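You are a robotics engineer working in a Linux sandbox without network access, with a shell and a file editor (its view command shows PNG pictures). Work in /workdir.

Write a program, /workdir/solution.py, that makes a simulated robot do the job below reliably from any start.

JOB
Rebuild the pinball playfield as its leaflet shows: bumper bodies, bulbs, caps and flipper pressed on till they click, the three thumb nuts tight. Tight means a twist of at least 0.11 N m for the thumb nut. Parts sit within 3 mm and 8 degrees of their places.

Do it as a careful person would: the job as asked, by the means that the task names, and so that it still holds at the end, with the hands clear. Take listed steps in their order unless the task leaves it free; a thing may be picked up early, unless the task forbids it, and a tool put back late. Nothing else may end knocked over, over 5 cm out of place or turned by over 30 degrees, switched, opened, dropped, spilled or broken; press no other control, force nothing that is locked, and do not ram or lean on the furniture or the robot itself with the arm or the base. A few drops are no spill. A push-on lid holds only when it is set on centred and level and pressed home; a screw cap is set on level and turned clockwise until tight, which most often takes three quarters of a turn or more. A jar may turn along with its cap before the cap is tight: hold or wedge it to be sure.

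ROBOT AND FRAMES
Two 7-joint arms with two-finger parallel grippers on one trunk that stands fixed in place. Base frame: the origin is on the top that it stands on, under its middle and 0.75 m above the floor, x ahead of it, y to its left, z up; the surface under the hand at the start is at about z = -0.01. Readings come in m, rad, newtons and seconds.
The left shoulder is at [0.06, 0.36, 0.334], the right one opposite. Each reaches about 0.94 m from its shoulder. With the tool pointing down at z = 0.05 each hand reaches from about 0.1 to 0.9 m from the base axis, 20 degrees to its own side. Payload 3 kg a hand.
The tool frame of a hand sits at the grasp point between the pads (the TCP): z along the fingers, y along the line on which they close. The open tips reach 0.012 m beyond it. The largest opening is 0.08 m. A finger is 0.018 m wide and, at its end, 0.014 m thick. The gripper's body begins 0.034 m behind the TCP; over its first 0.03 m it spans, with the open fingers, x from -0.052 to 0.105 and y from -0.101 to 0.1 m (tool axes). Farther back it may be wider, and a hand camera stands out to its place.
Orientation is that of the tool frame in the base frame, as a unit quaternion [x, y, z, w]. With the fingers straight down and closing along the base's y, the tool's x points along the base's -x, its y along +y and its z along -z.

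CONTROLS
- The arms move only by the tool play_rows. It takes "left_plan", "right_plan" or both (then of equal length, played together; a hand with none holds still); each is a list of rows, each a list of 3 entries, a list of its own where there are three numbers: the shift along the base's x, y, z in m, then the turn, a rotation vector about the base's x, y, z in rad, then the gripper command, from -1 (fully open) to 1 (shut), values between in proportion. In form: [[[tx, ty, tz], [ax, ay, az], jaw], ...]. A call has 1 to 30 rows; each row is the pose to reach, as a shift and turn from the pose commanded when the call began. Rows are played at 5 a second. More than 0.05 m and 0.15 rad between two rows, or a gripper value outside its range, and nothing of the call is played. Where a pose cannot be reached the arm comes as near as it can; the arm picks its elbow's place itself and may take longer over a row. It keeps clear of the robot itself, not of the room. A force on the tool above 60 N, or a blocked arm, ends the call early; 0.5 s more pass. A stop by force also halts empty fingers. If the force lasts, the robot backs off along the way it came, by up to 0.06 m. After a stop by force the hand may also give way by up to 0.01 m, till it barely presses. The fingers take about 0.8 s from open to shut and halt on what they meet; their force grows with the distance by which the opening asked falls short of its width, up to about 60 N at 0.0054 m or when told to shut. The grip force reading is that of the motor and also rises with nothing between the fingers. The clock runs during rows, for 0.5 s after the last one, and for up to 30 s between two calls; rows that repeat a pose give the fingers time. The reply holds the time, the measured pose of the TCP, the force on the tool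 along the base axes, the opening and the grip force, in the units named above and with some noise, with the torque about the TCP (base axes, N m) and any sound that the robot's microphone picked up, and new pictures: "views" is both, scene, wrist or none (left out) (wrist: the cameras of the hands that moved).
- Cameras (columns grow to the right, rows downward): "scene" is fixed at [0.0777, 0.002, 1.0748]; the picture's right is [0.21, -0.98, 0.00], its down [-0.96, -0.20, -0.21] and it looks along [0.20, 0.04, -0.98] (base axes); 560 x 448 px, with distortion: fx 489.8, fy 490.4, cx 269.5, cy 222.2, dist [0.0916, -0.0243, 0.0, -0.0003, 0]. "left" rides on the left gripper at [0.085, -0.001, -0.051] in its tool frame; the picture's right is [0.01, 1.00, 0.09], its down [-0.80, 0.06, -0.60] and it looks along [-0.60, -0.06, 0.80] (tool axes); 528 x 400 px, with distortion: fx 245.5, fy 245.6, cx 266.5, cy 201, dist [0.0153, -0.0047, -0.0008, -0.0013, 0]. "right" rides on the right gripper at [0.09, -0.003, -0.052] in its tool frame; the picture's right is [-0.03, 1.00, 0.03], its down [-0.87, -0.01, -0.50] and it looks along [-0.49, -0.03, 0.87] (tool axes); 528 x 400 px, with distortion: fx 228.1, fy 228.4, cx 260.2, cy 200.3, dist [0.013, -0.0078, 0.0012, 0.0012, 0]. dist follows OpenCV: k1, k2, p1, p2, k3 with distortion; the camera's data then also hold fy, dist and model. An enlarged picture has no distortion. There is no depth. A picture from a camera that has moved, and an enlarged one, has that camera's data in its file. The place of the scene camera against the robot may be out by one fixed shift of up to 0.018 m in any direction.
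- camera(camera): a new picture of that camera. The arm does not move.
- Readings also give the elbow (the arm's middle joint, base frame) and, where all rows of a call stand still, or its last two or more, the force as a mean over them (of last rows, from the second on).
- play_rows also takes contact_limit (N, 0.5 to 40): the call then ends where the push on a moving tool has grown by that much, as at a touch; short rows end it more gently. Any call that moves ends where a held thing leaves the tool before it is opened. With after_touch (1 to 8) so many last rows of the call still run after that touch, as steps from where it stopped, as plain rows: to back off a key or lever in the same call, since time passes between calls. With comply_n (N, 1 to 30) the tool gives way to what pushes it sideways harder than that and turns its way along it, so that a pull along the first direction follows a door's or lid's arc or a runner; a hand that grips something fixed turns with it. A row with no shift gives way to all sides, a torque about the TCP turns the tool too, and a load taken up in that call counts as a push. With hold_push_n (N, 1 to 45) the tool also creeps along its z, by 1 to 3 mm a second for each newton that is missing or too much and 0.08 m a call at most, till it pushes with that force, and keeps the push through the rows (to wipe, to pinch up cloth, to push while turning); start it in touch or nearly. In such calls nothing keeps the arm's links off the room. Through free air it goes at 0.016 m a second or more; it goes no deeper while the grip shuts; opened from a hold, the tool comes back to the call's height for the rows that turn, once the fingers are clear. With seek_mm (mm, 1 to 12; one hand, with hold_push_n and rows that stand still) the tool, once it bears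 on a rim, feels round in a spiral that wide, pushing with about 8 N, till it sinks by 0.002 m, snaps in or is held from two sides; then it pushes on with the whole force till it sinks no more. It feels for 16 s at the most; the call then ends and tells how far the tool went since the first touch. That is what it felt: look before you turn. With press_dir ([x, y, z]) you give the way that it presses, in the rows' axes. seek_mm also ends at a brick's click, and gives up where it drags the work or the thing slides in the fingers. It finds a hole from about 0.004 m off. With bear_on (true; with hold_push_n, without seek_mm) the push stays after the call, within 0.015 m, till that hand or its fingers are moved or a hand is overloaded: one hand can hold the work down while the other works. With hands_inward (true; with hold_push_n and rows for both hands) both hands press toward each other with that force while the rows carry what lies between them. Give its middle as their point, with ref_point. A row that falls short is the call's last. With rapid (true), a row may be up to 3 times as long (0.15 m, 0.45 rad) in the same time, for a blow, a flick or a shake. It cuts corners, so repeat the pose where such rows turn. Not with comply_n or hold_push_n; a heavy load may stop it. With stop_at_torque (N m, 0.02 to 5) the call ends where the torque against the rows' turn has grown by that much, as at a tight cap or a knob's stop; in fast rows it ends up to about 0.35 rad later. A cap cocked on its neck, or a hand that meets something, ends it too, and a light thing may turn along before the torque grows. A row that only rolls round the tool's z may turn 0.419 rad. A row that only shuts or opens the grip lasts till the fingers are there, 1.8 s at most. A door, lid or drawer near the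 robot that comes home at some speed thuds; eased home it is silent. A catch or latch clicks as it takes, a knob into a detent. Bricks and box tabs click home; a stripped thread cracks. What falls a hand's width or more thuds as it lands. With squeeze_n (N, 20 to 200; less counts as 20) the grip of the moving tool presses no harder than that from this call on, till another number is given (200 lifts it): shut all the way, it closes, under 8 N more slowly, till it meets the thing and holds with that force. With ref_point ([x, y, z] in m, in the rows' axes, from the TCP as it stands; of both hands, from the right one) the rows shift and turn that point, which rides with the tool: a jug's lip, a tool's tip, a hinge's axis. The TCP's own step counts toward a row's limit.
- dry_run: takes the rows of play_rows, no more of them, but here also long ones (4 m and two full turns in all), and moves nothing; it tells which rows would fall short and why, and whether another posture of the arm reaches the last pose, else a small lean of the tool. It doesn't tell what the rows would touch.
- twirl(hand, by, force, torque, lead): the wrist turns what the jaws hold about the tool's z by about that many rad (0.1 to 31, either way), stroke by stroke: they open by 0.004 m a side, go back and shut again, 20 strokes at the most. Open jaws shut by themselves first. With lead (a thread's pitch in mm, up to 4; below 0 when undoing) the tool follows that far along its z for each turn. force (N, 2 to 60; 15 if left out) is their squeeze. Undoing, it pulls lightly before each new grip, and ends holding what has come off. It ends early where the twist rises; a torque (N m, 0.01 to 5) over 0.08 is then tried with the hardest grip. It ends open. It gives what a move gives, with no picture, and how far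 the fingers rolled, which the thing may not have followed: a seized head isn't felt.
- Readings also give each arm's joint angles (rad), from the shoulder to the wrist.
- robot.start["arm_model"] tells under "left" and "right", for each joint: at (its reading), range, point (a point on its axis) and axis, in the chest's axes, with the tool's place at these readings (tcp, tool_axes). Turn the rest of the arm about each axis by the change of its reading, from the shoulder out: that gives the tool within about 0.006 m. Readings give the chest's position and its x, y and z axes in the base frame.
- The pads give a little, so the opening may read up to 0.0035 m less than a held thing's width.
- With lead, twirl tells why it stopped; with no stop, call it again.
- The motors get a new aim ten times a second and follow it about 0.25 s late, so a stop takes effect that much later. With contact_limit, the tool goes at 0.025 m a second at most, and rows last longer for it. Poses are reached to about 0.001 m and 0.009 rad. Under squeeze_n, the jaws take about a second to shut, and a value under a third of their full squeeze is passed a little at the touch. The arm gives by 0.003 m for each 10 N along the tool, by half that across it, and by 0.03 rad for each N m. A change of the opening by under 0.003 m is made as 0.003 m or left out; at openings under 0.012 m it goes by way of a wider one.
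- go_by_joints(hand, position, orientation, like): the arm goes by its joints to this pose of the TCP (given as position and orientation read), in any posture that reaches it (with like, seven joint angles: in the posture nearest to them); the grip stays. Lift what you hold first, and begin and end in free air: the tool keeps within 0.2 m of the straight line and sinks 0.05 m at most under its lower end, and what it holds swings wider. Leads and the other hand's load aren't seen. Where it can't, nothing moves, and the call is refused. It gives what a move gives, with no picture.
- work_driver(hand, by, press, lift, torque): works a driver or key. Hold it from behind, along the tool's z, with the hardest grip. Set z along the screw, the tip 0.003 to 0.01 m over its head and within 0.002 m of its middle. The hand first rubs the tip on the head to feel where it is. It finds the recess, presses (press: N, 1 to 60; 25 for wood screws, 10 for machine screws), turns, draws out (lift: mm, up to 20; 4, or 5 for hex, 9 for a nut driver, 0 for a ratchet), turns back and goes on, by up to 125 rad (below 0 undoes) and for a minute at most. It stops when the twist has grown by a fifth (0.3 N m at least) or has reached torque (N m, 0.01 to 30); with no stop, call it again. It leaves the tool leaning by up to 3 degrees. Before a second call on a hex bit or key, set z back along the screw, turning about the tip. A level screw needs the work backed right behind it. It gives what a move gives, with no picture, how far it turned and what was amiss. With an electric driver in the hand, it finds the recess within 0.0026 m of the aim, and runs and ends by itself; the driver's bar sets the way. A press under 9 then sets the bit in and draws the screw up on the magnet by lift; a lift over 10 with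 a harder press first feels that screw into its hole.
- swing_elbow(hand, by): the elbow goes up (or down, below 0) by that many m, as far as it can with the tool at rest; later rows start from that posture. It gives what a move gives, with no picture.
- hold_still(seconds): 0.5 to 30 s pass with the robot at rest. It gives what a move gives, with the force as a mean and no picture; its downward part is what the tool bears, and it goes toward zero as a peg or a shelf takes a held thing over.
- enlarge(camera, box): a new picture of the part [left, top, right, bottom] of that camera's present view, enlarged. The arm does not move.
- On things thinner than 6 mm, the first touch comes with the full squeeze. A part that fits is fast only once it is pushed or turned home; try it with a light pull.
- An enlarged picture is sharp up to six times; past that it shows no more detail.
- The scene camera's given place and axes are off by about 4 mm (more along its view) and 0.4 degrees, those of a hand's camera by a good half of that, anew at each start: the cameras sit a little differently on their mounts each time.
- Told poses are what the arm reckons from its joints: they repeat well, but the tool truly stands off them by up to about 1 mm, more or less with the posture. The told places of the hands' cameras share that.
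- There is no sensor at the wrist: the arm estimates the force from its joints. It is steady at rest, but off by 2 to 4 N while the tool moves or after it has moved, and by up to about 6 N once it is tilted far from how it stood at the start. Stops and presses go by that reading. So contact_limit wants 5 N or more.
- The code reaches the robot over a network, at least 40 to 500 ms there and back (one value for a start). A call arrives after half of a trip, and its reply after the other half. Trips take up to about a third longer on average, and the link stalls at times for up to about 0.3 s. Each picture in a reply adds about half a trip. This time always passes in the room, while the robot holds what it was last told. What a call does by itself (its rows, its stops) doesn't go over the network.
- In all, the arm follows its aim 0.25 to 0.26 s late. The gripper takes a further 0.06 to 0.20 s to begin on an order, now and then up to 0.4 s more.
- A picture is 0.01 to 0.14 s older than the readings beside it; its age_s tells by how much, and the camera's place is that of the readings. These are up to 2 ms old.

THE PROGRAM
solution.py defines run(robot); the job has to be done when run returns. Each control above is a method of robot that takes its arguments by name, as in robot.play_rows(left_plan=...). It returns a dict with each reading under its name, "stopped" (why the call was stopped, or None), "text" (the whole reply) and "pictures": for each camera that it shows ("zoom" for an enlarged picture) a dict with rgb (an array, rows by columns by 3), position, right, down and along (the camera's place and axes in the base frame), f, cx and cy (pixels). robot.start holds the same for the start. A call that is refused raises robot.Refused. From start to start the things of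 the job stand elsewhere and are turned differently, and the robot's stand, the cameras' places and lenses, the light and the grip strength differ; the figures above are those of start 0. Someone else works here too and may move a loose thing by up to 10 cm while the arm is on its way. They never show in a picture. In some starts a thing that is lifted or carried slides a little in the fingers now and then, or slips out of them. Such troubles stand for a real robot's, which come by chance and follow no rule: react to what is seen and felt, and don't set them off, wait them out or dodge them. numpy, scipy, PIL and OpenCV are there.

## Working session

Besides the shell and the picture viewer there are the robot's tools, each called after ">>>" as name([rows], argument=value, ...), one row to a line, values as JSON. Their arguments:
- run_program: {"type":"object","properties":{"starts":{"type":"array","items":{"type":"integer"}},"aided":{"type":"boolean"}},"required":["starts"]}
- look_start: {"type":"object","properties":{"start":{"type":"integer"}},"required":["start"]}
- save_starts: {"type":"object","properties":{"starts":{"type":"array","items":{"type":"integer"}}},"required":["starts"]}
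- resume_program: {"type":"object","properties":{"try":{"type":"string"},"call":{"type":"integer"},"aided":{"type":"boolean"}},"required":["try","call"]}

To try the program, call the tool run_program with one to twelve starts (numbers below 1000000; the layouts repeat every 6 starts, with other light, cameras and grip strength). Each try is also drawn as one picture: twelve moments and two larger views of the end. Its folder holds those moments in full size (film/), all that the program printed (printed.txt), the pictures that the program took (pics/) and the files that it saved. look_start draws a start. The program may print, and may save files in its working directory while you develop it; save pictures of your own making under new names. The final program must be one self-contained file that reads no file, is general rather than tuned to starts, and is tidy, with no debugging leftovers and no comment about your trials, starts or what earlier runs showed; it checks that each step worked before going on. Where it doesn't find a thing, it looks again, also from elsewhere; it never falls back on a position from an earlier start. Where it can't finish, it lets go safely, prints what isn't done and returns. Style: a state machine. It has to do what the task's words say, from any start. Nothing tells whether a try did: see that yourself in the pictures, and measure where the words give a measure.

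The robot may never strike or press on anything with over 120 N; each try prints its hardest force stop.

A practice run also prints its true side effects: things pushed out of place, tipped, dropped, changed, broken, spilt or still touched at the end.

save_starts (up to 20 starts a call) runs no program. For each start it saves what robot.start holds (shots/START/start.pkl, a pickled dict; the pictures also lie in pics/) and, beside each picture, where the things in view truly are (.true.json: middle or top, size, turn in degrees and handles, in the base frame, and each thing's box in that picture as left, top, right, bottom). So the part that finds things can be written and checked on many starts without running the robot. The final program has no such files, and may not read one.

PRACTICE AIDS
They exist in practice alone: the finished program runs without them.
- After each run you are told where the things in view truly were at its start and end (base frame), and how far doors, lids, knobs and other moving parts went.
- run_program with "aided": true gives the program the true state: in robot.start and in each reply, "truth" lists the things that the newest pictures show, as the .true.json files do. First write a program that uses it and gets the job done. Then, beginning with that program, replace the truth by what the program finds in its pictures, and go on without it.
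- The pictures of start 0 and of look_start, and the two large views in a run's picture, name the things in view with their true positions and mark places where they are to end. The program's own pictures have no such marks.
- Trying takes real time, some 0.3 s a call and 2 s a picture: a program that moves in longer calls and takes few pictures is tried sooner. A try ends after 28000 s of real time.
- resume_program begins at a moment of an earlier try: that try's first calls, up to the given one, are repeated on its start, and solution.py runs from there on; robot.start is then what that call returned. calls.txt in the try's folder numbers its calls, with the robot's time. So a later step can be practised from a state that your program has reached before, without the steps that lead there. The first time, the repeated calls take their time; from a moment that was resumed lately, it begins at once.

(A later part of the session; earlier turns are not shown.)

```bash
cd /workdir && wc -l src/* && cat src/g_job.py
```

```text
    7 src/0_head.py
  154 src/a_geom.py
  144 src/b_kit.py
  186 src/c_vision.py
  190 src/d_arm.py
  115 src/e_scene.py
  161 src/f_plan.py
  558 src/g_job.py
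  108 src/z_debug.py
 1623 total
# ---------------------------------------------------------------------------
# The state machine: each state is a method that returns the next state
# ---------------------------------------------------------------------------

ON_TABLE = (5, 5, 0.7, 0.5, 0.5, 8)         # spreads for fit_shape
IN_SLOT = (3, 3, 0.4, 0.5, 0.5, 0.3)
NEAR_ZONES = ((-240, 170), (-250, -20), (-150, -190), (80, -190), (270, -110), (260, 70))
FAR_ZONES = ((0, 0), (0, 140), (-400, 150), (-400, -60), (-300, -220), (0, -260), (230, -260), (430, -120),
             (430, 100))
SURE = 0.7
TRIES = 8


class Job:
    def __init__(self, robot):
        self.arms = self.left, self.right = Arm(robot, "left"), Arm(robot, "right")
        self.arm = None             # the arm at work; the other one is parked
        self.scene = None
        self.steps = list(LEAFLET_STEPS)
        self.tries = 0
        self.plan = None
        self.failures = []          # the plans that have failed at this step
        self.in_hand = None         # the held part's pose in the tool frame
        self.goal = None            # where the held part is to go, as seen from close by

    @property
    def step(self):
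        return self.steps[0]

    @property
    def kind(self):
        return KINDS[self.step.name]

    def run(self):
        state = self.find_playfield
        while state:
            try:
                state = state()
            except Trouble as trouble:
                print(f"{state.__name__}: {trouble}")
                self.tries += 1
                if state == self.finish:
                    state = self.report
                else:
                    state = self.recover if self.tries < TRIES + 3 else self.finish

    # Moving about

    def travel(self, goal):
        arm = self.arm
        if self.scene is None:
            path = [frame for a, b in itertools.pairwise([arm.tool] + arm.arc(arm.tool, goal, 8)) for frame in line(a, b)]
        elif self.in_hand is None:
            path = self.scene.route(arm, goal)
        else:
            path = self.scene.route(arm, goal, self.plan.part, apply(self.in_hand, self.plan.part.shape.corners))
        arm.play(path)
        self.check_grip()
        if norm(arm.tool[:3, 3] - goal[:3, 3]) > 15 or norm(turn_between(arm.tool, goal)) > 0.1:
            raise Trouble(f"the {arm.name} hand did not arrive ({arm.stopped})")

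    def park(self):
        arm = self.arm
        self.travel(arm.from_polar((420, 25 * arm.side, 360, 20 * arm.side, 0, 0, 0)))
        if abs(arm.joints[2]) > 0.6:
            natural = (-np.radians(25 * arm.side), -0.3, 0, 2.4, 0, 1.0, np.radians(-25 * arm.side))
            arm.call("go_by_joints", hand=arm.name, position=(arm.tool[:3, 3] / 1000).tolist(), like=list(natural),
                     orientation=Rotation.from_matrix(arm.tool[:3, :3]).as_quat().tolist())

    def use(self, arm):
        if self.arm not in (None, arm):
            self.park()
        self.arm = arm

    def view_from_above(self, point, distance, again=0):
        """Bring a camera over a point; with again, from another side. Tells whether it could."""
        options = []
        for arm, roll, tilt in itertools.product(self.arms, range(-135, 136, 45), (12, -15)):
            tool = arm.aimed(point, distance, roll, tilt)
            if tool[2, 3] > self.scene.cruise + TIP:
                swing = abs(arm.side * roll - arm.to_polar(arm.tool)[3])
                cost = arm.strain(tool) + 3 * self.scene.terrain().tightness(arm, pose(z=-15) @ tool, 80)
                options.append((cost + abs(swing - 90 * again) / 100 + 2 * (arm is not self.arm) + (tilt < 0), arm, tool))
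        for cost, arm, tool in sorted(options, key=lambda option: option[0])[:6]:
            if cost < np.inf:
                self.use(arm)
                if arm.can_follow(arm.arc(self.scene.above(arm.tool), tool, 6)):
                    arm.set_opening(80)
                    self.travel(tool)
                    return True
        return False

    # Finding things

    def best_fit(self, shape, view, guesses, reach, spread, but=None, least=0.7):
        blockers = self.arm.fingers() + (self.scene.blockers(but) if self.scene else [])
        fits = [fit_shape(shape, [view], frame, spread, max(1.5, shape.radius / 20), blockers, least=least)
                for frame in search_shape(shape, view, guesses, reach, blockers)]
        return max(fits, key=lambda fit: fit.support, default=Fit(guesses[0]))

    def find_playfield(self):
        for self.arm in self.arms:
            self.arm.move(pose(min(0, 470 - self.arm.tool[0, 3]), 0, max(0, 380 - self.arm.tool[2, 3])) @ self.arm.tool)
        self.arm = self.left
        shape = Shape(*playfield())
        for arm, x, y in ((self.right, 400, 20), (self.right, 400, -160), (self.left, 400, 180), (self.left, 500, 0)):
            self.use(arm)
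            self.travel(arm.aimed((x, y, 30), 400, 75, 5))
            view = arm.look((x, y, 30), 230)
            guesses = [pose(x, y, z, yaw) for z in (5, 30, 55) for yaw in range(0, 360, 5)]
            fit = self.best_fit(shape, view, guesses, 140, (10, 10, 30, 0.5, 0.5, 5))
            if fit.support > 0.6:
                self.scene = Scene(fit.pose, 1.0, self.arms)
                return self.measure_playfield
        raise Trouble("the playfield is not in sight")

    def measure_playfield(self):
        """One picture can't tell size from distance: a second one from elsewhere does."""
        arm, board = self.arm, self.scene.board
        eye = apply(arm.tool, arm.mount[:3, 3])
        self.travel(arm.aimed(board.pose[:3, 3], 340, 75, -20))
        view = arm.look(board.pose[:3, 3], 150)
        options = []
        for scale in np.arange(0.85, 1.16, 0.03):
            guess = pose(*((scale - 1) * (board.pose[:3, 3] - eye))) @ board.pose
            fit = fit_shape(Shape(*playfield(), scale), [view], guess, (3, 3, 3, 0.5, 0.5, 0.5), 6, arm.fingers())
            options.append((fit.support - norm(fit.pose[:3, 3] - guess[:3, 3]) / 20, scale, fit))
        _, scale, fit = max(options, key=lambda option: option[0])
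        if fit.support < 0.6:
            raise Trouble("the playfield was not seen a second time")
        self.scene = Scene(pose(*fit.pose[:3, 3], yaw_of(fit.pose)), scale, self.arms)
        return self.calibrate

    def calibrate(self):
        """Solve for both cameras' mounts and the playfield's pose and size, from views all round it."""
        scene, board = self.scene, self.scene.board
        corners = scene.scale * rect(200, 160, 0)
        seen = []
        for arm in (self.arm, *(other for other in self.arms if other is not self.arm)):
            self.use(arm)
            for distance, roll, tilt in ((260, 130, -25), (200, 70, 0), (350, 10, 15), (250, -40, -25), (220, -110, 5)):
                tool = arm.aimed(board.pose[:3, 3], distance, roll, tilt)
                if arm.strain(tool) + scene.terrain().tightness(arm, pose(z=-15) @ tool, 80) > 8:
                    continue
                self.travel(tool)
                view = arm.look(board.pose[:3, 3], 125)
                fit = fit_shape(board.shape, [view], board.pose, (9, 9, 9, 2, 2, 2), 9, arm.fingers())
                fit = fit_shape(board.shape, [view], fit.pose, (9, 9, 9, 2, 2, 2), 2, arm.fingers())
                if fit.support > 0.6:
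                    seen.append((arm, camera_pose(view.picture), apply(inv(view.camera) @ fit.pose, corners)))

        def unpack(x):
            mounts = {arm: twist(six * (1, 1, 1, 1e-3, 1e-3, 1e-3)) for arm, six in zip(self.arms, (x[5:11], x[11:]))}
            return pose(*x[:3]) @ board.pose @ pose(yaw=x[3]), 1 + x[4] / 100, mounts

        def misfit(x):
            frame, size, mounts = unpack(x)
            gaps = [apply(camera @ mounts[arm], size * local) - apply(frame, size * corners) for arm, camera, local in seen]
            return np.r_[np.ravel(gaps), x[5:] / 10]

        if any(sum(arm is other for other, _, _ in seen) < 3 for arm in self.arms):
            raise Trouble("too few views of the playfield to calibrate the cameras")
        solution = least_squares(misfit, np.zeros(17), loss="soft_l1", f_scale=0.5)
        frame, size, mounts = unpack(solution.x)
        for arm in self.arms:
            arm.correction = mounts[arm]
        self.scene = Scene(frame, scene.scale * size, self.arms)
        return self.find_leaflet

    def find_leaflet(self):
        scene, arm = self.scene, self.arm
        behind = scene.on_board((-50, 190, -BOARD_HEIGHT))
        guesses = [behind @ pose(yaw=yaw) for yaw in (0, -6, 6)]
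        shapes = [Shape(LEAFLET, (), size) for size in np.arange(0.91, 1.16, 0.03)]
        for roll in (90, 60, 120):
            self.travel(arm.aimed(behind[:3, 3], 450, roll, -20))
            view = arm.look(behind[:3, 3], 1000)
            fits = {shape: self.best_fit(shape, view, guesses, 140, (30, 30, 1, 0.3, 0.3, 2)) for shape in shapes}
            shape, fit = max(fits.items(), key=lambda item: item[1].support)
            if fit.support > 0.55:
                scene.things.append(Thing("leaflet", shape, fit.pose))
                return self.find_tray
        raise Trouble("the leaflet, which the hands have to keep clear of, was not found")

    def find_tray(self):
        scene = self.scene
        shape = Shape(TRAY, (), scene.scale)
        for again, zone in itertools.product((0, 1), NEAR_ZONES[::-1]):
            spot = scene.on_board((*zone, -BOARD_HEIGHT))
            if self.view_from_above(spot[:3, 3], 340, again):
                guesses = [spot @ pose(yaw=yaw) for yaw in range(0, 360, 5)]
                view = self.arm.look(spot[:3, 3], 170)
                fit = self.best_fit(shape, view, guesses, 90, (10, 10, 0.3, 0.1, 0.1, 5))
                if fit.support > 0.4:
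                    scene.things.append(Thing("tray", shape, pose(*fit.pose[:2, 3], scene.table, yaw_of(fit.pose))))
                    self.look_in_tray()
                    return self.survey
        raise Trouble("the tray was not found")

    def look_in_tray(self):
        scene = self.scene
        for name, colour in scene.missing():
            for frame in scene.slots(name):
                if all(norm(thing.pose[:3, 3] - frame[:3, 3]) > 10 for thing in scene.named(name)):
                    self.identify({(name, colour): [frame]}, 5, IN_SLOT, least=0.4)

    def lying_poses(self, name, point):
        """The poses in which a part may lie with its middle over a point of its support."""
        shape, period = self.scene.shapes[name], KINDS[name].period
        rests = [pose()]
        if name == "shield":
            rests += [pose(z=10 * self.scene.scale), pose(z=9, roll=10), pose(z=5, pitch=10), pose(z=5, pitch=-10)]
        yaws = (0,) if period == ROUND else range(0, period, 6)
        start = yaw_of(self.scene.board.pose)
        return [pose(*point, start + yaw) @ rest @ pose(*-shape.centre[:2]) for rest in rests for yaw in yaws]

    def identify(self, guesses, reach, spread=None, least=0.7):
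        """Look closely at a place, and note the sort of part, out of those guessed, that lies there."""
        scene = self.scene
        shapes = {sort: scene.shapes[sort[0]] for sort in guesses}
        sort = max(shapes, key=lambda s: shapes[s].radius)
        view = self.arm.look(apply(guesses[sort][0], shapes[sort].centre), 1.2 * shapes[sort].radius + reach + 4)
        fits = {}
        for sort, shape in shapes.items():
            loose = (5, 5, 6, 8, 8, 8) if sort[0] == "shield" else ON_TABLE
            fits[sort] = self.best_fit(shape, view, guesses[sort], reach, spread or loose, least=least)
        (name, colour), fit = max(fits.items(), key=lambda item: item[1].support)
        part = Thing(name, scene.shapes[name], fit.pose, colour, loose=True)
        if (fit.support > (0.55 if spread else SURE) and colour_share(view, part.shape, part.pose, colour) > 0.15
                and all(norm(part.centre - other.centre) > 8 for other in scene.named(name))):
            scene.things.append(part)

    def look_over(self, point):
        """Search the table round a point for the parts that are missing."""
        scene, arm = self.scene, self.arm
        view = arm.look(point, 160)
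        for colour in dict.fromkeys(colour for _, colour in scene.missing()):
            shape = next(scene.shapes[name] for name, other in scene.missing() if other == colour)
            known = arm.fingers() + scene.blockers()
            for pixel in likely_pixels(view, colour, min(shape.radius, 25) * view.pixels_per_mm(point), known)[:8]:
                sorts = [sort for sort in scene.missing() if sort[1] == colour]
                spot = view.on_level(pixel, scene.table + max(0.7 * shape.top, 12))
                if sorts and norm(spot - point) < 230 and not hidden(spot[None], view.eye, scene.blockers())[0]:
                    ground = (*spot[:2], scene.table)
                    self.identify({sort: self.lying_poses(sort[0], ground) for sort in sorts}, 8 + 0.4 * shape.radius)

    def see_again(self, part, prior):
        """Measure a known part once more; tells whether it is still there."""
        spread = (3, 3, 3, 4, 4, 5) if part.name == "shield" else (3, 3, 0.4, 0.5, 0.5, self.yaw_spread(part, 5))
        view = self.arm.look(part.centre, 1.2 * part.shape.radius + 8)
        fit = self.best_fit(part.shape, view, [prior], 5, spread, part, least=0.4)
        if fit.support > 0.45:
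            part.pose = fit.pose
        return fit.support > 0.45

    @staticmethod
    def yaw_spread(part, spread):
        """From above, nothing shows how a round part is turned."""
        return 0.01 if KINDS[part.name].period == ROUND or part.name == "ring" else spread

    def search(self, zones, wanted, again=0):
        spots = [self.scene.on_board((*zone, -BOARD_HEIGHT))[:3, 3] for zone in zones]
        while spots and wanted():
            spots.sort(key=lambda spot: -norm(spot[:2] - self.arm.tool[:2, 3]))
            spot = spots.pop()
            if self.view_from_above(spot, 330, again):
                self.look_over(spot)

    def survey(self):
        self.search(NEAR_ZONES, self.scene.missing)
        return self.choose

    def find_part(self):
        def wanted():
            return not self.scene.spares(self.step)

        for again in (0, 1):
            if wanted() and self.step.name in TRAY_SLOTS:
                if self.view_from_above(self.scene.named("tray")[0].centre, 300, again):
                    self.look_in_tray()
            self.search(NEAR_ZONES, wanted, again)
            self.search(FAR_ZONES, wanted, again)
        if wanted():
            print(f"no {self.step.colour} {self.step.name} was found")
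            return self.finish
        return self.choose

    # Taking a part

    def planner(self):
        return Planner(self.scene, self.step, self.arm, self.failures)

    def choose(self):
        self.plan = None
        if not self.steps or self.tries >= TRIES:
            return self.finish
        if not self.scene.spares(self.step):
            return self.find_part
        planner = self.planner()
        for plan in planner.plans():
            self.use(plan.arm)
            if planner.in_reach(plan):
                self.plan = plan
                return self.approach
        self.park()
        raise Trouble(f"no hand can take the {self.step.name}")

    def approach(self):
        """Come down over the part, looking at it twice on the way: it may have been moved."""
        arm, plan, part = self.arm, self.plan, self.plan.part
        expected = part.pose
        arm.set_opening(plan.opening)
        self.travel(self.scene.above(plan.pick))
        for clearance in (10, 3):
            if not self.see_again(part, expected) or norm(part.pose[:3, 3] - expected[:3, 3]) > 4:
                raise Trouble(f"the {part.name} is not where it was")
            tool = part.pose @ plan.hold
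            over = apply(part.pose, part.shape.corners)[:, 2].max() - (tool[2, 3] - TIP) + clearance
            if not arm.move(pose(z=over) @ tool, 12.0):
                raise Trouble(f"the hand was stopped over the {part.name} ({arm.stopped})")
        return self.drag if plan.action == DRAG else self.grip

    def drag(self):
        arm, plan = self.arm, self.plan
        arm.move(pose(z=-4) @ plan.pick, 3.0, contact_limit=6)
        arm.push(10)
        arm.move(pose(*(plan.goal - plan.part.pose)[:2, 3]) @ arm.tool, 3.0, hold_push_n=10)
        arm.ease_off()
        arm.rise(30, 10.0)
        plan.part.pose = plan.goal
        self.tries += 1
        return self.look_again

    def grip(self):
        arm, plan, part = self.arm, self.plan, self.plan.part
        tool = part.pose @ plan.hold
        if not arm.move(tool, 5.0, contact_limit=9) and arm.tool[2, 3] > tool[2, 3] + 2:
            raise Trouble(f"the fingers were stopped beside the {part.name}")
        arm.ease_off()
        arm.set_opening(0)
        arm.stay(2, squeeze_n=200)
        self.in_hand = inv(arm.tool) @ part.pose
        self.in_hand[1, 3] = inv(plan.hold)[1, 3]
        if not (-7 < arm.width - plan.width < 2 and arm.rise(18, 5.0, contact_limit=40)):
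            self.let_go()
            raise Trouble(f"the fingers did not get the {part.name} free")
        arm.rise(max(0.0, -part.shape.corners[:, 2].min() - 10), 10.0)
        return self.carry

    def check_grip(self):
        if self.in_hand is not None and self.arm.width < min(self.plan.width - 7, 0.6 * self.plan.width):
            self.plan.part.pose = self.arm.tool @ self.in_hand
            self.in_hand = None
            raise Trouble(f"the {self.step.name} has slipped out of the fingers")

    def carry(self):
        plan = self.plan
        self.check_grip()
        self.travel(self.scene.above(plan.goal @ plan.hold, plan.load))
        if not self.see_held_part():
            return self.set_down if plan.action == SET_DOWN else self.change_grip
        slide = self.in_hand @ plan.hold
        if norm(slide[:3, 3]) > 2 or norm(turn_between(pose(), slide)) > 0.07:
            plan.hold, plan.pick = inv(self.in_hand), self.arm.tool
            if plan.action == MOUNT:
                better = self.planner().best_goal(plan, self.planner().seats, MOUNT)
                if better.cost == np.inf or (plan.part.name == "nut" and norm(plan.hold[:2, 2]) > 0.07):
                    return self.change_grip
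                self.plan = better
                return self.carry
        return self.align if plan.action == MOUNT else self.set_down

    def see_held_part(self):
        """Measure how the part sits between the fingers; tells whether that worked."""
        arm, shape = self.arm, self.plan.part.shape
        to_hand, prior = inv(arm.tool @ DOWN), DOWN @ self.in_hand
        view = arm.look(apply(arm.tool @ self.in_hand, shape.centre), 1.15 * shape.radius + 8)
        view = View(view.picture, to_hand @ view.camera)
        blockers = [(other, to_hand @ frame) for other, frame in arm.fingers() + self.scene.blockers(self.plan.part)]
        yaw = 0.01 if self.kind.period == ROUND else 3
        fit = fit_shape(shape, [view], prior, (1.5, 0.5, 0.5, 1, 2, yaw), 1.5, blockers)
        slid = [twist((0, 0, -drop, 0, pitch, 0)) @ prior for drop in (0, 3, 6, 10) for pitch in np.arange(-1, 1.1, 0.1)]
        for start in search_shape(shape, view, slid, 5, blockers):
            other = fit_shape(shape, [view], start, (3, 1, 3, 2, 5, yaw), 1.5, blockers, least=0.4)
            if other.support > fit.support + 0.06:
                fit = other
        if fit.support > 0.45:
            self.in_hand = DOWN @ fit.pose
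        return fit.support > 0.45

    def change_grip(self):
        planner = self.planner()
        plan = planner.best_goal(self.plan, planner.rests(self.plan.part), SET_DOWN)
        if plan.cost == np.inf:
            raise Trouble(f"there is no room to set the {self.step.name} down")
        self.plan = plan
        return self.carry

    def set_down(self):
        arm, tool = self.arm, self.plan.goal @ inv(self.in_hand)
        arm.move(pose(z=12 - self.plan.part.shape.corners[:, 2].min()) @ tool, 12.0)
        arm.move(pose(z=-3) @ tool, 2.0, contact_limit=6)
        arm.push(6)
        self.check_grip()
        self.let_go()
        self.plan.part.pose = self.plan.goal
        self.tries += 1
        return self.choose

    def let_go(self):
        arm = self.arm
        arm.ease_off()
        arm.set_opening(max(self.plan.width + 5, arm.width + 6, 14))
        arm.stay(2)
        self.in_hand = None
        arm.rise(25, 12.0)

    # Mounting it

    def offset(self):
        """Where the held part is from its seat."""
        return (self.arm.tool @ self.in_hand - self.goal)[:3, 3]

    def see_seat(self):
        """Measure where the seat is from here: this cancels the errors of the arm and the camera."""
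        scene, arm = self.scene, self.arm
        view = arm.look(scene.on_board((*self.step.seat[:2], 0))[:3, 3], 95)
        blockers = arm.fingers() + scene.blockers(scene.board)
        fit = fit_shape(scene.board.shape, [view], scene.board.pose, (1, 1, 1, 0.15, 0.15, 0.3), 2, blockers)
        if fit.support < 0.45:
            raise Trouble("the playfield is not where it was")
        self.goal = fit.pose @ inv(scene.board.pose) @ self.plan.goal

    def lower_to(self, height, stride, **options):
        done = self.arm.move(pose(z=height) @ self.goal @ inv(self.in_hand), stride, **options)
        self.check_grip()
        return done

    def align(self):
        entry = self.kind.entry * self.scene.scale
        self.goal = self.plan.goal
        if not (self.lower_to(entry + 20, 12.0) and self.lower_to(entry + 8, 4.0, contact_limit=8)):
            raise Trouble("the hand was stopped over the seat")
        self.see_held_part()
        self.see_seat()
        for height in (4, 2):
            self.lower_to(entry + height, 2.0)
        return self.start_thread if self.step.name == "nut" else self.insert

    def insert(self):
        """Lower the part along its guide; where it catches, feel round for the way in."""
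        arm = self.arm
        arm.clicks = 0
        for attempt in range(4):
            self.lower_to(-2, 3.0, contact_limit=8) if attempt == 0 else arm.rise(-2 - self.offset()[2], 3.0, contact_limit=8)
            arm.push(12)
            self.check_grip()
            if arm.clicks or self.offset()[2] < (3.5 if self.kind.clicks else 2):
                return self.press if self.kind.clicks else self.release
            before = self.offset()[2]
            arm.push(12, seek_mm=2.5)
            if norm(self.offset()[:2]) > 3 or self.offset()[2] > before - 1.5:
                break
        raise Trouble(f"the {self.step.name} stopped {self.offset()[2]:.0f} mm above its seat")

    def press(self):
        arm = self.arm
        for force in (28, 45):
            if not arm.clicks:
                arm.push(force, lean=0.16)
        if not arm.clicks:
            arm.rise(-GIVE[2] * 10, 0.7)
        if not arm.clicks:
            raise Trouble(f"the {self.step.name} did not click")
        return self.release

    def start_thread(self):
        self.lower_to(0, 1.5, contact_limit=6)
        self.arm.push(5)
        return self.tighten

    def tighten(self):
        arm = self.arm
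        self.plan.part.pose, self.in_hand = arm.tool @ self.in_hand, None
        for _ in range(5):
            arm.call("twirl", hand=arm.name, by=24, force=20, torque=0.16, lead=1.0)
            if arm.stopped:
                break
        tight = "twist" in str(arm.stopped)
        arm.set_opening(max(arm.width, self.plan.width + 6))
        arm.rise(25, 12.0)
        if not tight:
            raise Trouble("the nut did not come tight")
        return self.verify

    def release(self):
        self.let_go()
        return self.verify

    def verify(self):
        part = self.plan.part
        view = self.arm.look(apply(self.goal, part.shape.centre), 1.2 * part.shape.radius + 8)
        spread = (0.7, 0.7, 3, 2, 2, self.yaw_spread(part, 3))
        blockers = self.arm.fingers() + self.scene.blockers(part)
        fit = max((fit_shape(part.shape, [view], self.goal, spread, reach, blockers) for reach in (1.5, 3)),
                  key=lambda fit: fit.support)
        part.pose = fit.pose
        error = (fit.pose - self.goal)[:3, 3]
        play = 5 if part.name == "ring" else 2.5        # a ring is centred only by the body that follows it
        if fit.support < 0.45 or norm(error[:2]) > play or abs(error[2]) > 2.5:
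            raise Trouble(f"the {part.name} is not in its seat")
        part.pose, part.loose = self.plan.goal, False
        self.steps.pop(0)
        self.tries, self.failures = 0, []
        return self.choose

    # Trouble and the end

    def recover(self):
        if self.scene is None or not self.scene.named("tray"):
            self.scene = None
            return self.find_playfield
        self.arm.ease_off()
        if self.plan:
            self.failures.append(self.plan)
        if self.in_hand is None:
            self.arm.move(self.scene.above(self.arm.tool), 12.0)
            return self.look_again if self.plan else self.choose
        self.arm.move(self.scene.above(self.arm.tool, self.plan.load), 6.0)
        return self.change_grip if sum(plan is self.plan for plan in self.failures) > 1 else self.carry

    def look_again(self):
        """Bring up to date what lies round the part."""
        scene, part = self.scene, self.plan.part
        spot = np.r_[part.centre[:2], scene.table]
        if self.view_from_above(spot, 330):
            for thing in [thing for thing in scene.things if thing.loose and norm((thing.centre - spot)[:2]) < 120]:
                if not self.see_again(thing, thing.pose):
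                    scene.things.remove(thing)
            self.look_over(spot)
        else:
            scene.things.remove(part)
        return self.choose

    def finish(self):
        if self.in_hand is not None:
            self.arm.rise(self.scene.table - self.arm.tool[2, 3], 5.0, contact_limit=7)
            self.let_go()
        self.park()
        return self.report

    def report(self):
        for step in self.steps:
            print(f"not done: {step}")


def run(robot):
    Job(robot).run()
```

```bash
cd /workdir && cat src/d_arm.py src/b_kit.py
```

```text
# ---------------------------------------------------------------------------
# An arm with its gripper and camera
# ---------------------------------------------------------------------------

DOWN = pose(pitch=180)
TIP = 12                # from the TCP to the finger tips
GIVE = np.array([0.12, 0.12, 0.33])     # of the arm, in mm per newton
FINGER = Shape([[rect(17.6, 14.5, z, 0, 7.25) for z in (-4, 11.5)],
                [rect(26, 10, -40, 0, 32.5), rect(17.6, 6.5, -4, 0, 11.25)]])


class Trouble(Exception):
    """A step did not work."""


def box_points(x, y, z, spacing):
    axes = [np.linspace(*span, int(np.ceil((span[1] - span[0]) / spacing)) + 1) for span in (x, y, z)]
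    grid = np.stack(np.meshgrid(*axes, indexing="ij"), -1)
    shell = np.ones(grid.shape[:3], bool)
    shell[1:-1, 1:-1, :-1] = False
    return grid[shell]


def camera_pose(picture):
    out = pose(*(1000 * np.asarray(picture["position"])))
    axes = np.array([picture["right"], picture["down"], picture["along"]]).T
    out[:3, :3] = Rotation.from_matrix(axes).as_matrix()
    return out


def line(start, goal, stride=45.0):
    """The poses of a straight move, close enough together to be played as rows."""
    six = np.r_[goal[:3, 3] - start[:3, 3], turn_between(start, goal)]
    n = int(max(norm(six[:3]) / stride, norm(six[3:]) / 0.13)) + 1
    return [twist(six * (i + 1) / n, start[:3, 3]) @ start for i in range(n)]


class Arm:
    def __init__(self, robot, name):
        self.robot, self.name = robot, name
        self.side = 1 if name == "left" else -1
        start = robot.start
        joints = np.array([start["arm_model"][arm]["point"][0] for arm in ("left", "right")[::self.side]])
        self.shoulder, self.other_shoulder = 1000 * (start["chest position"] + joints @ start["chest axes"])
        self.clicks = 0
        self._read(start)
        self.jaw = 1 - self.width / 40
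        self.lens = start["pictures"].get(name) or robot.camera(camera=name)["pictures"][name]
        self.mount = inv(self.tool) @ camera_pose(self.lens)
        self.correction = np.eye(4)
        x, y, z = self.mount[:3, 3]
        self.finger_points = np.vstack([box_points((-9, 9), (0, 14.5), (-4, TIP), 3),
                                        box_points((-11, 11), (8, 23), (-17, -10), 4),
                                        box_points((-13, 13), (15, 34), (-34, -23), 4)])
        self.body_points = np.vstack([box_points((-22, 22), (-101, 101), (-48, -34), 5),
                                      box_points((-32, 32), (-103, 103), (-105, -48), 7),
                                      box_points((-52, -30), (-25, 25), (-85, -42), 5),
                                      box_points((x - 18, x + 21), (y - 18, y + 18), (z - 30, z + 10), 5),
                                      box_points((30, x - 18), (-10, 10), (-95, -58), 7),
                                      box_points((-50, 50), (-50, 50), (-260, -105), 14)])

    # Readings and calls

    def _read(self, reply):
        self.reply = reply
        self.tool = pose(*(1000 * np.asarray(reply[f"{self.name}_position"])))
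        self.tool[:3, :3] = Rotation.from_quat(reply[f"{self.name}_orientation"]).as_matrix()
        self.force = np.asarray(reply[f"{self.name}_force"])
        self.width = 1000 * reply[f"{self.name}_grip_width"]
        self.joints = np.asarray(reply[f"{self.name}_joint angles"])
        self.stopped = reply["stopped"] or next((key for key in reply if "out of reach" in key), None)
        self.clicks += any(sound in str(reply.get("heard")) for sound in ("snap", "click"))

    def call(self, control, **arguments):
        try:
            self._read(getattr(self.robot, control)(**arguments))
        except self.robot.Refused as refusal:
            raise Trouble(f"{control} was refused: {refusal}") from refusal

    def _rows(self, start, path):
        rows, last = [], np.zeros(3)
        for frame in path:
            turn = turn_between(start, frame)
            last = min((turn, turn - 2 * np.pi * unit(turn)), key=lambda way: norm(way - last))
            rows.append([((frame[:3, 3] - start[:3, 3]) / 1000).tolist(), last.tolist(), float(self.jaw)])
        return {f"{self.name}_plan": rows}

    def play(self, path, **options):
        """Follow the poses; tells whether the hand got to the end without a stop."""
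        start = self.tool
        for i in range(0, len(path), 30):
            self.call("play_rows", **self._rows(start, path[i:i + 30]), **options)
            if self.stopped:
                return False
            start = path[min(i + 29, len(path) - 1)]
        return True

    def move(self, goal, stride=45.0, **options):
        return self.play(line(self.tool, goal, stride), **options)

    def rise(self, height, stride=45.0, **options):
        return self.move(pose(z=height) @ self.tool, stride, **options)

    def stay(self, rows, **options):
        return self.play([self.tool] * rows, **options)

    def push(self, force, lean=0.0, **options):
        """Push down. Under load the arm gives outward, which a lean toward the shoulder cancels."""
        way = unit(np.r_[lean * unit(self.shoulder[:2] - self.tool[:2, 3]), -1])
        self.stay(8, hold_push_n=force, press_dir=way.tolist(), **options)

    def ease_off(self):
        """Take back a push, so that the hand doesn't spring forward when it opens."""
        for _ in range(3):
            if self.force[2] > 5:
                self.move(pose(*(GIVE * (self.force - self.force.clip(-2, 2)))) @ self.tool, 5.0)

    def set_opening(self, width):
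        """The fingers go to this opening during the next rows."""
        self.jaw = float(np.clip(1 - width / 40, -1, 1))

    def can_follow(self, path):
        try:
            return "every row is in reach" in self.robot.dry_run(**self._rows(self.tool, path))["text"]
        except self.robot.Refused:
            return False

    # Camera

    def look(self, point, half):
        """An enlarged view that shows half mm to each side of a point."""
        local = apply(inv(self.tool @ self.mount), point)
        size, f = np.array(self.lens["rgb"].shape[1::-1]), self.lens["f"] / max(local[2], 20.0)
        reach = size * np.clip(f * half / size[1], 1 / 12, 1 / 2)
        middle = np.clip((self.lens["cx"], self.lens["cy"]) + f * local[:2], reach, size - reach)
        box = [int(round(edge)) for edge in (*(middle - reach), *(middle + reach))]
        picture = self.robot.enlarge(camera=self.name, box=box)["pictures"]["zoom"]
        return View(picture, camera_pose(picture) @ self.correction)

    def aimed(self, point, distance, roll, tilt):
        """The tool pose that has a point in the clear part of the picture; roll is from mid-range."""
        sight = self.mount[:3, :3] @ unit(np.array([0.0, -0.3, 1.0]))
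        tool = pose(*point)
        for _ in range(3):
            turned = pose(*point, yaw=self.easy_yaw(tool) + self.side * roll) @ DOWN @ pose(pitch=tilt)
            tool = turned @ pose(*(-distance * sight - self.mount[:3, 3]))
        return tool

    def fingers(self):
        return [(FINGER, self.tool @ pose(yaw=yaw) @ pose(y=self.width / 2)) for yaw in (0, 180)]

    # Reach

    def bearing(self, tool):
        x, y = tool[:2, 3] - self.shoulder[:2]
        return np.degrees(np.arctan2(y, x))

    def easy_yaw(self, tool):
        """The yaw that leaves the last joint in the middle of its range at this place."""
        return self.bearing(tool) - 45 * self.side

    def to_polar(self, tool):
        """Distance and bearing from the shoulder, height, roll from mid-range, and the tool's lean."""
        lean = unit(np.cross((0, 0, -1), tool[:3, 2])) * np.arccos(np.clip(-tool[2, 2], -1, 1))
        upright = twist(np.r_[0, 0, 0, -lean]) @ tool @ DOWN
        return np.r_[norm(tool[:2, 3] - self.shoulder[:2]), self.bearing(tool), tool[2, 3],
                     wrap(yaw_of(upright) - self.easy_yaw(tool)), lean]

    def from_polar(self, polar):
        distance, bearing, z, roll = polar[:4]
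        place = pose(*apply(pose(*self.shoulder[:2], yaw=bearing), (distance, 0, z)))
        return place @ twist(np.r_[0, 0, 0, polar[4:]]) @ pose(yaw=self.easy_yaw(place) + roll) @ DOWN

    def arc(self, start, goal, n):
        """Poses that swing round the shoulder and keep the last joint within its range."""
        return [self.from_polar(p) for p in np.linspace(self.to_polar(start), self.to_polar(goal), n + 1)[1:]]

    def strain(self, tool):
        """A cost that grows toward the limits of the arm's reach and is infinite beyond them."""
        axis = tool[:3, 2]
        out = np.r_[tool[:2, 3] - 207 * axis[:2] - self.shoulder[:2], 0]
        wrist = tool[:3, 3] - 207 * axis - 88 * unit(out - axis * (out @ axis))
        gap = wrist - self.shoulder
        folded, stretched = norm(np.r_[gap[:2], max(gap[2], 0)]), norm(gap)
        crowded = norm(apply(tool, [(0, 0, -200), (0, 0, -260)])[:, :2] - self.other_shoulder[:2], axis=1).min()
        roll = abs(self.to_polar(tool)[3])
        excess = np.array([(280 - folded) / 58, (stretched - 630) / 75, (250 - crowded) / 70, (roll - 125) / 30])
        return np.inf if excess.max() > 1 else 4 * excess.clip(0).sum() + roll / 400


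# ---------------------------------------------------------------------------
# The kit at its nominal size; the true size is measured at each start.
# Playfield frame: from the middle of its top, x to the right, y toward the bumpers.
# ---------------------------------------------------------------------------

BOARD_HEIGHT = 40
BUMPERS = {"red": (-75, 42), "blue": (17, 52)}
STUDS = ((107, 12), (107, -52), (70, -72))
SPARE_ROOM = ((-65, -50), (-100, -50), (-70, -68))     # where a part can be set down for a new grip
SLOT, SHAFT, FLIPPER_YAW = (95, 70), (26, -56), 200


def bat(grow, z, at=(0, 0)):
    """The flipper's outline round its pivot."""
    a = np.arccos(5.5 / 46)
    ends = ((46, 5.5 + grow, np.linspace(-a, a, 9)), (0, 11 + grow, np.linspace(a, 2 * np.pi - a, 15)))
    line = polygon([(x + r * np.cos(t), r * np.sin(t)) for x, r, arc in ends for t in arc], z)
    return apply(pose(*at, yaw=FLIPPER_YAW), line)


def wave(level, height, length, crest, spans):
    lines = [np.arange(*span, 2.0) for span in spans]
    return [mark(np.c_[x, level + height * np.cos(2 * np.pi * (x - crest) / length), 0 * x], closed=False)
            for x in lines]


def playfield():
    solids = [block(270, 200, -12, 0), block(8.1, 8.1, 0, 11.8, SHAFT) + [rect(5.7, 5.7, 13, *SHAFT)]]
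    lines = [rect(36.4, 18.5, 0, *SLOT), rect(16.8, 6.55, 0, *SLOT), bat(2.25, 0, SHAFT), bat(4, 0, SHAFT)]
    for x, y in BUMPERS.values():
        solids += [block(16.9, 12.3, 0, 11.3, (x, y)), lathe((6, 11.3), (6, 47), (5, 48), at=(x, y))]
        lines += [circle(r, 0, x + 0.1, y - 0.15, 72) for r in (41.2, 37.9, 26.15)]
        lines += [circle(3, 0, x - 21.5, y), circle(3, 0, x + 21.5, y), circle(3.2, 48, x, y)]
    for at in STUDS:
        solids.append(lathe((2.3, 0), (2.3, 26), (2.7, 27.5), (2.7, 35), (1.9, 36), at=at))
        lines.append(circle(9.15, 0, *at))
    lines += [circle(r, 0, x, -52) for x in (-111.85, -83.9, -55.95) for r in (11.5, 10.15)]
    waves = (wave(0.05, 5.95, 89.92, 22.5, [(-134, -84), (-60, 99)])
             + wave(-31.93, 4.98, 67.46, 23.62, [(-50, 134)])
             + wave(-71.79, 3.97, 53.98, -51.24, [(-134, -30), (20, 60), (80, 134)]))
    return solids, [mark(line) for line in lines] + waves


TRAY = [block(170, 60, 0, 56, (0, 75)), block(170, 32, 0, 18), block(170, 40, 0, 5.5, (0, 30)),
        block(59.5, 7.7, 0, 9.7, (-30, -65)), block(59.5, 7.7, 0, 9.7, (-30, -115)),
        block(7.7, 100, 0, 3.7, (-18, -64))]
TRAY_SLOTS = {"ring": ((-45, 75, 56), (45, 75, 56)), "bulb": ((-70, 0, 18), (-25, 0, 18)), "target": ((45, 0, 18),)}
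LEAFLET = [[rect(400, 2, z, 0, 0.57 * z) for z in np.linspace(0, 248, 63)]]


@dataclass
class Grip:
    at: tuple           # the point between the finger tips
    width: float
    across: tuple       # the directions along which the fingers may close


@dataclass
class Kind:
    solids: list
    grips: list
    period: int         # the turn after which the part fits its seat again
    entry: float        # how far above its seat the part first meets what guides it
    clicks: bool = False
    marks: list = field(default_factory=list)


ROUND = 15
ANY_WAY = tuple(range(0, 180, ROUND))
UNDER = (0, 0, -1)
SHIELD = ((-28.1, -52.9), (-2.8, -52.9), (28.9, -33.9), (28.9, 53), (9.9, 53), (-28.1, -19.9))
SHIELD_AT = (88, -30)
BOLT = ((15.9, 33.1), (-7.5, -6.3), (0.8, -4), (-2.4, -31), (12.3, 4.5), (4.1, 2.2))

KINDS = {
    "skirt": Kind(
        [lathe((28.9, 0), (28.9, 3.4)), lathe((14.83, 3.4), (14.83, 13.5))],
        [Grip((0, 0, 6.5), 30, ANY_WAY), Grip((0, 0, 8.5), 30, ANY_WAY)], 180, 48,
        marks=[mark(rect(17.8, 13.2, 13.5)), mark(rect(17.8, 13.2, 0), UNDER)]
        + [mark(circle(3.25, z, x), (0, 0, up)) for x in (-21.5, 21.5) for z, up in ((3.4, 1), (0, -1))]),
    "ring": Kind(
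        [lathe((16.45, 0), (26.5, 0), (28, 1.5), (28, 7.8), (26.5, 8.7), (16.45, 4), (16.45, 0.1))]
        + [lathe((1, -51.6), (2.3, -49.3), (2.3, 0), at=(x, 0)) for x in (-21.5, 21.5)],
        [Grip((0, 0, 2), 56, ANY_WAY)], 180, 31),
    "body": Kind(
        [lathe((14.9, 0), (14.9, 22.5)),
         lathe((14.9, 22.5), (24, 29), (24, 37.8), (23, 38.85), (21.45, 38.85), (21.45, 31), (6.43, 29))],
        [Grip((0, 0, 28), 48, ANY_WAY)], ROUND, 34, clicks=True,
        marks=[mark(circle(6.43, 29)), mark(circle(6.43, 0), UNDER)]),
    "bulb": Kind(
        [lathe((1.7, -8.7), (2.94, -7.5), (2.94, 0)),
         lathe((5.9, 0), (5.9, 11.4), (5.4, 13.5), (4.4, 15.2), (2.4, 16.9), (0.1, 17.7))],
        [Grip((0, 0, 7), 12, ANY_WAY)], ROUND, 9, clicks=True),
    "cap": Kind(
        [lathe((21, 20), (25, 0), (28, 0), (28, 17.85), (25.5, 23.1))],
        [Grip((0, 0, 7), 56, ANY_WAY)], ROUND, 6, clicks=True,
        marks=[mark(circle(22.25, 23.1)), mark(circle(6, 23.1))]),
    "target": Kind(
        [block(27.6, 9.8, 0, 31.3), block(16.2, 6.1, -11, 0)],
        [Grip((0, 0, 23), 10, (90,)), Grip((0, 0, 23), 28, (0,))], 180, 11,
        marks=[mark(apply(pose(0, 4.95 * side, 15.6, roll=90), circle(r, 0)), (0, side, 0))
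               for r in (11.95, 8.5, 4.55) for side in (-1, 1)]),
    "flipper": Kind(
        [[bat(grow, z) for grow, z in ((0.3, 0), (0.3, 13.7), (0.45, 13.71), (0.45, 19), (0.3, 19.01), (0.3, 21.3))]],
        [Grip((-19, -6.9, 8), 63.5, (20,)), Grip((-2, -0.7, 8), 23, (110,))], 360, 13, clicks=True,
        marks=[mark(rect(8.6, 8.6, 0), UNDER)]),
    "post": Kind(
        [lathe((8, 0), (8, 3.1), (6.4, 13.85), (8.36, 16.9), (6.56, 18.5), (8, 24.2), (8, 26))],
        [Grip((0, 0, 13), 16, ANY_WAY)], ROUND, 36,
        marks=[mark(circle(2.8, 26)), mark(circle(3.5, 0), UNDER)]),
    "shield": Kind(
        [[polygon(SHIELD, 0), polygon(SHIELD, 3.7)]],
        [Grip((0.5, -27, 0.6), 57, (0,)), Grip((3.7, -20.8, 0.6), 57, (152.5,))], 360, 10,
        marks=[mark(polygon(BOLT, 3.8))] + [mark(circle(3.16, z, *np.subtract(at, SHIELD_AT)), (0, 0, up))
                                          for at in STUDS for z, up in ((3.7, 1), (0, -1))]),
    "nut": Kind(
        [lathe((7.2, 0), (8.85, 1.6), (8.85, 11), (6.85, 13.1))],
        [Grip((0, 0, 3), 18, ANY_WAY)], ROUND, 7,
        marks=[mark(circle(2.76, 13.1)), mark(circle(2.76, 0), UNDER)]),
}


@dataclass
class Step:
    name: str
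    colour: str
    seat: tuple         # where the part belongs on the playfield

    def __str__(self):
        return f"{self.colour} {self.name} at {self.seat[:2]}"


LEAFLET_STEPS = (
    [Step("skirt", "yellow", (*at, 0)) for at in BUMPERS.values()]
    + [Step("ring", "chrome", (*at, 25)) for at in BUMPERS.values()]
    + [Step("body", colour, (*at, 14)) for colour, at in BUMPERS.items()]
    + [Step("bulb", "white", (*at, 48)) for at in BUMPERS.values()]
    + [Step("cap", colour, (*at, 47.3)) for colour, at in BUMPERS.items()]
    + [Step("target", "purple", (*SLOT, 0)), Step("flipper", "white", (*SHAFT, 1))]
    + [Step("post", "green", (*at, 0)) for at in STUDS]
    + [Step("shield", "orange", (*SHIELD_AT, 26))]
    + [Step("nut", "brass", (*at, 30)) for at in STUDS])
```

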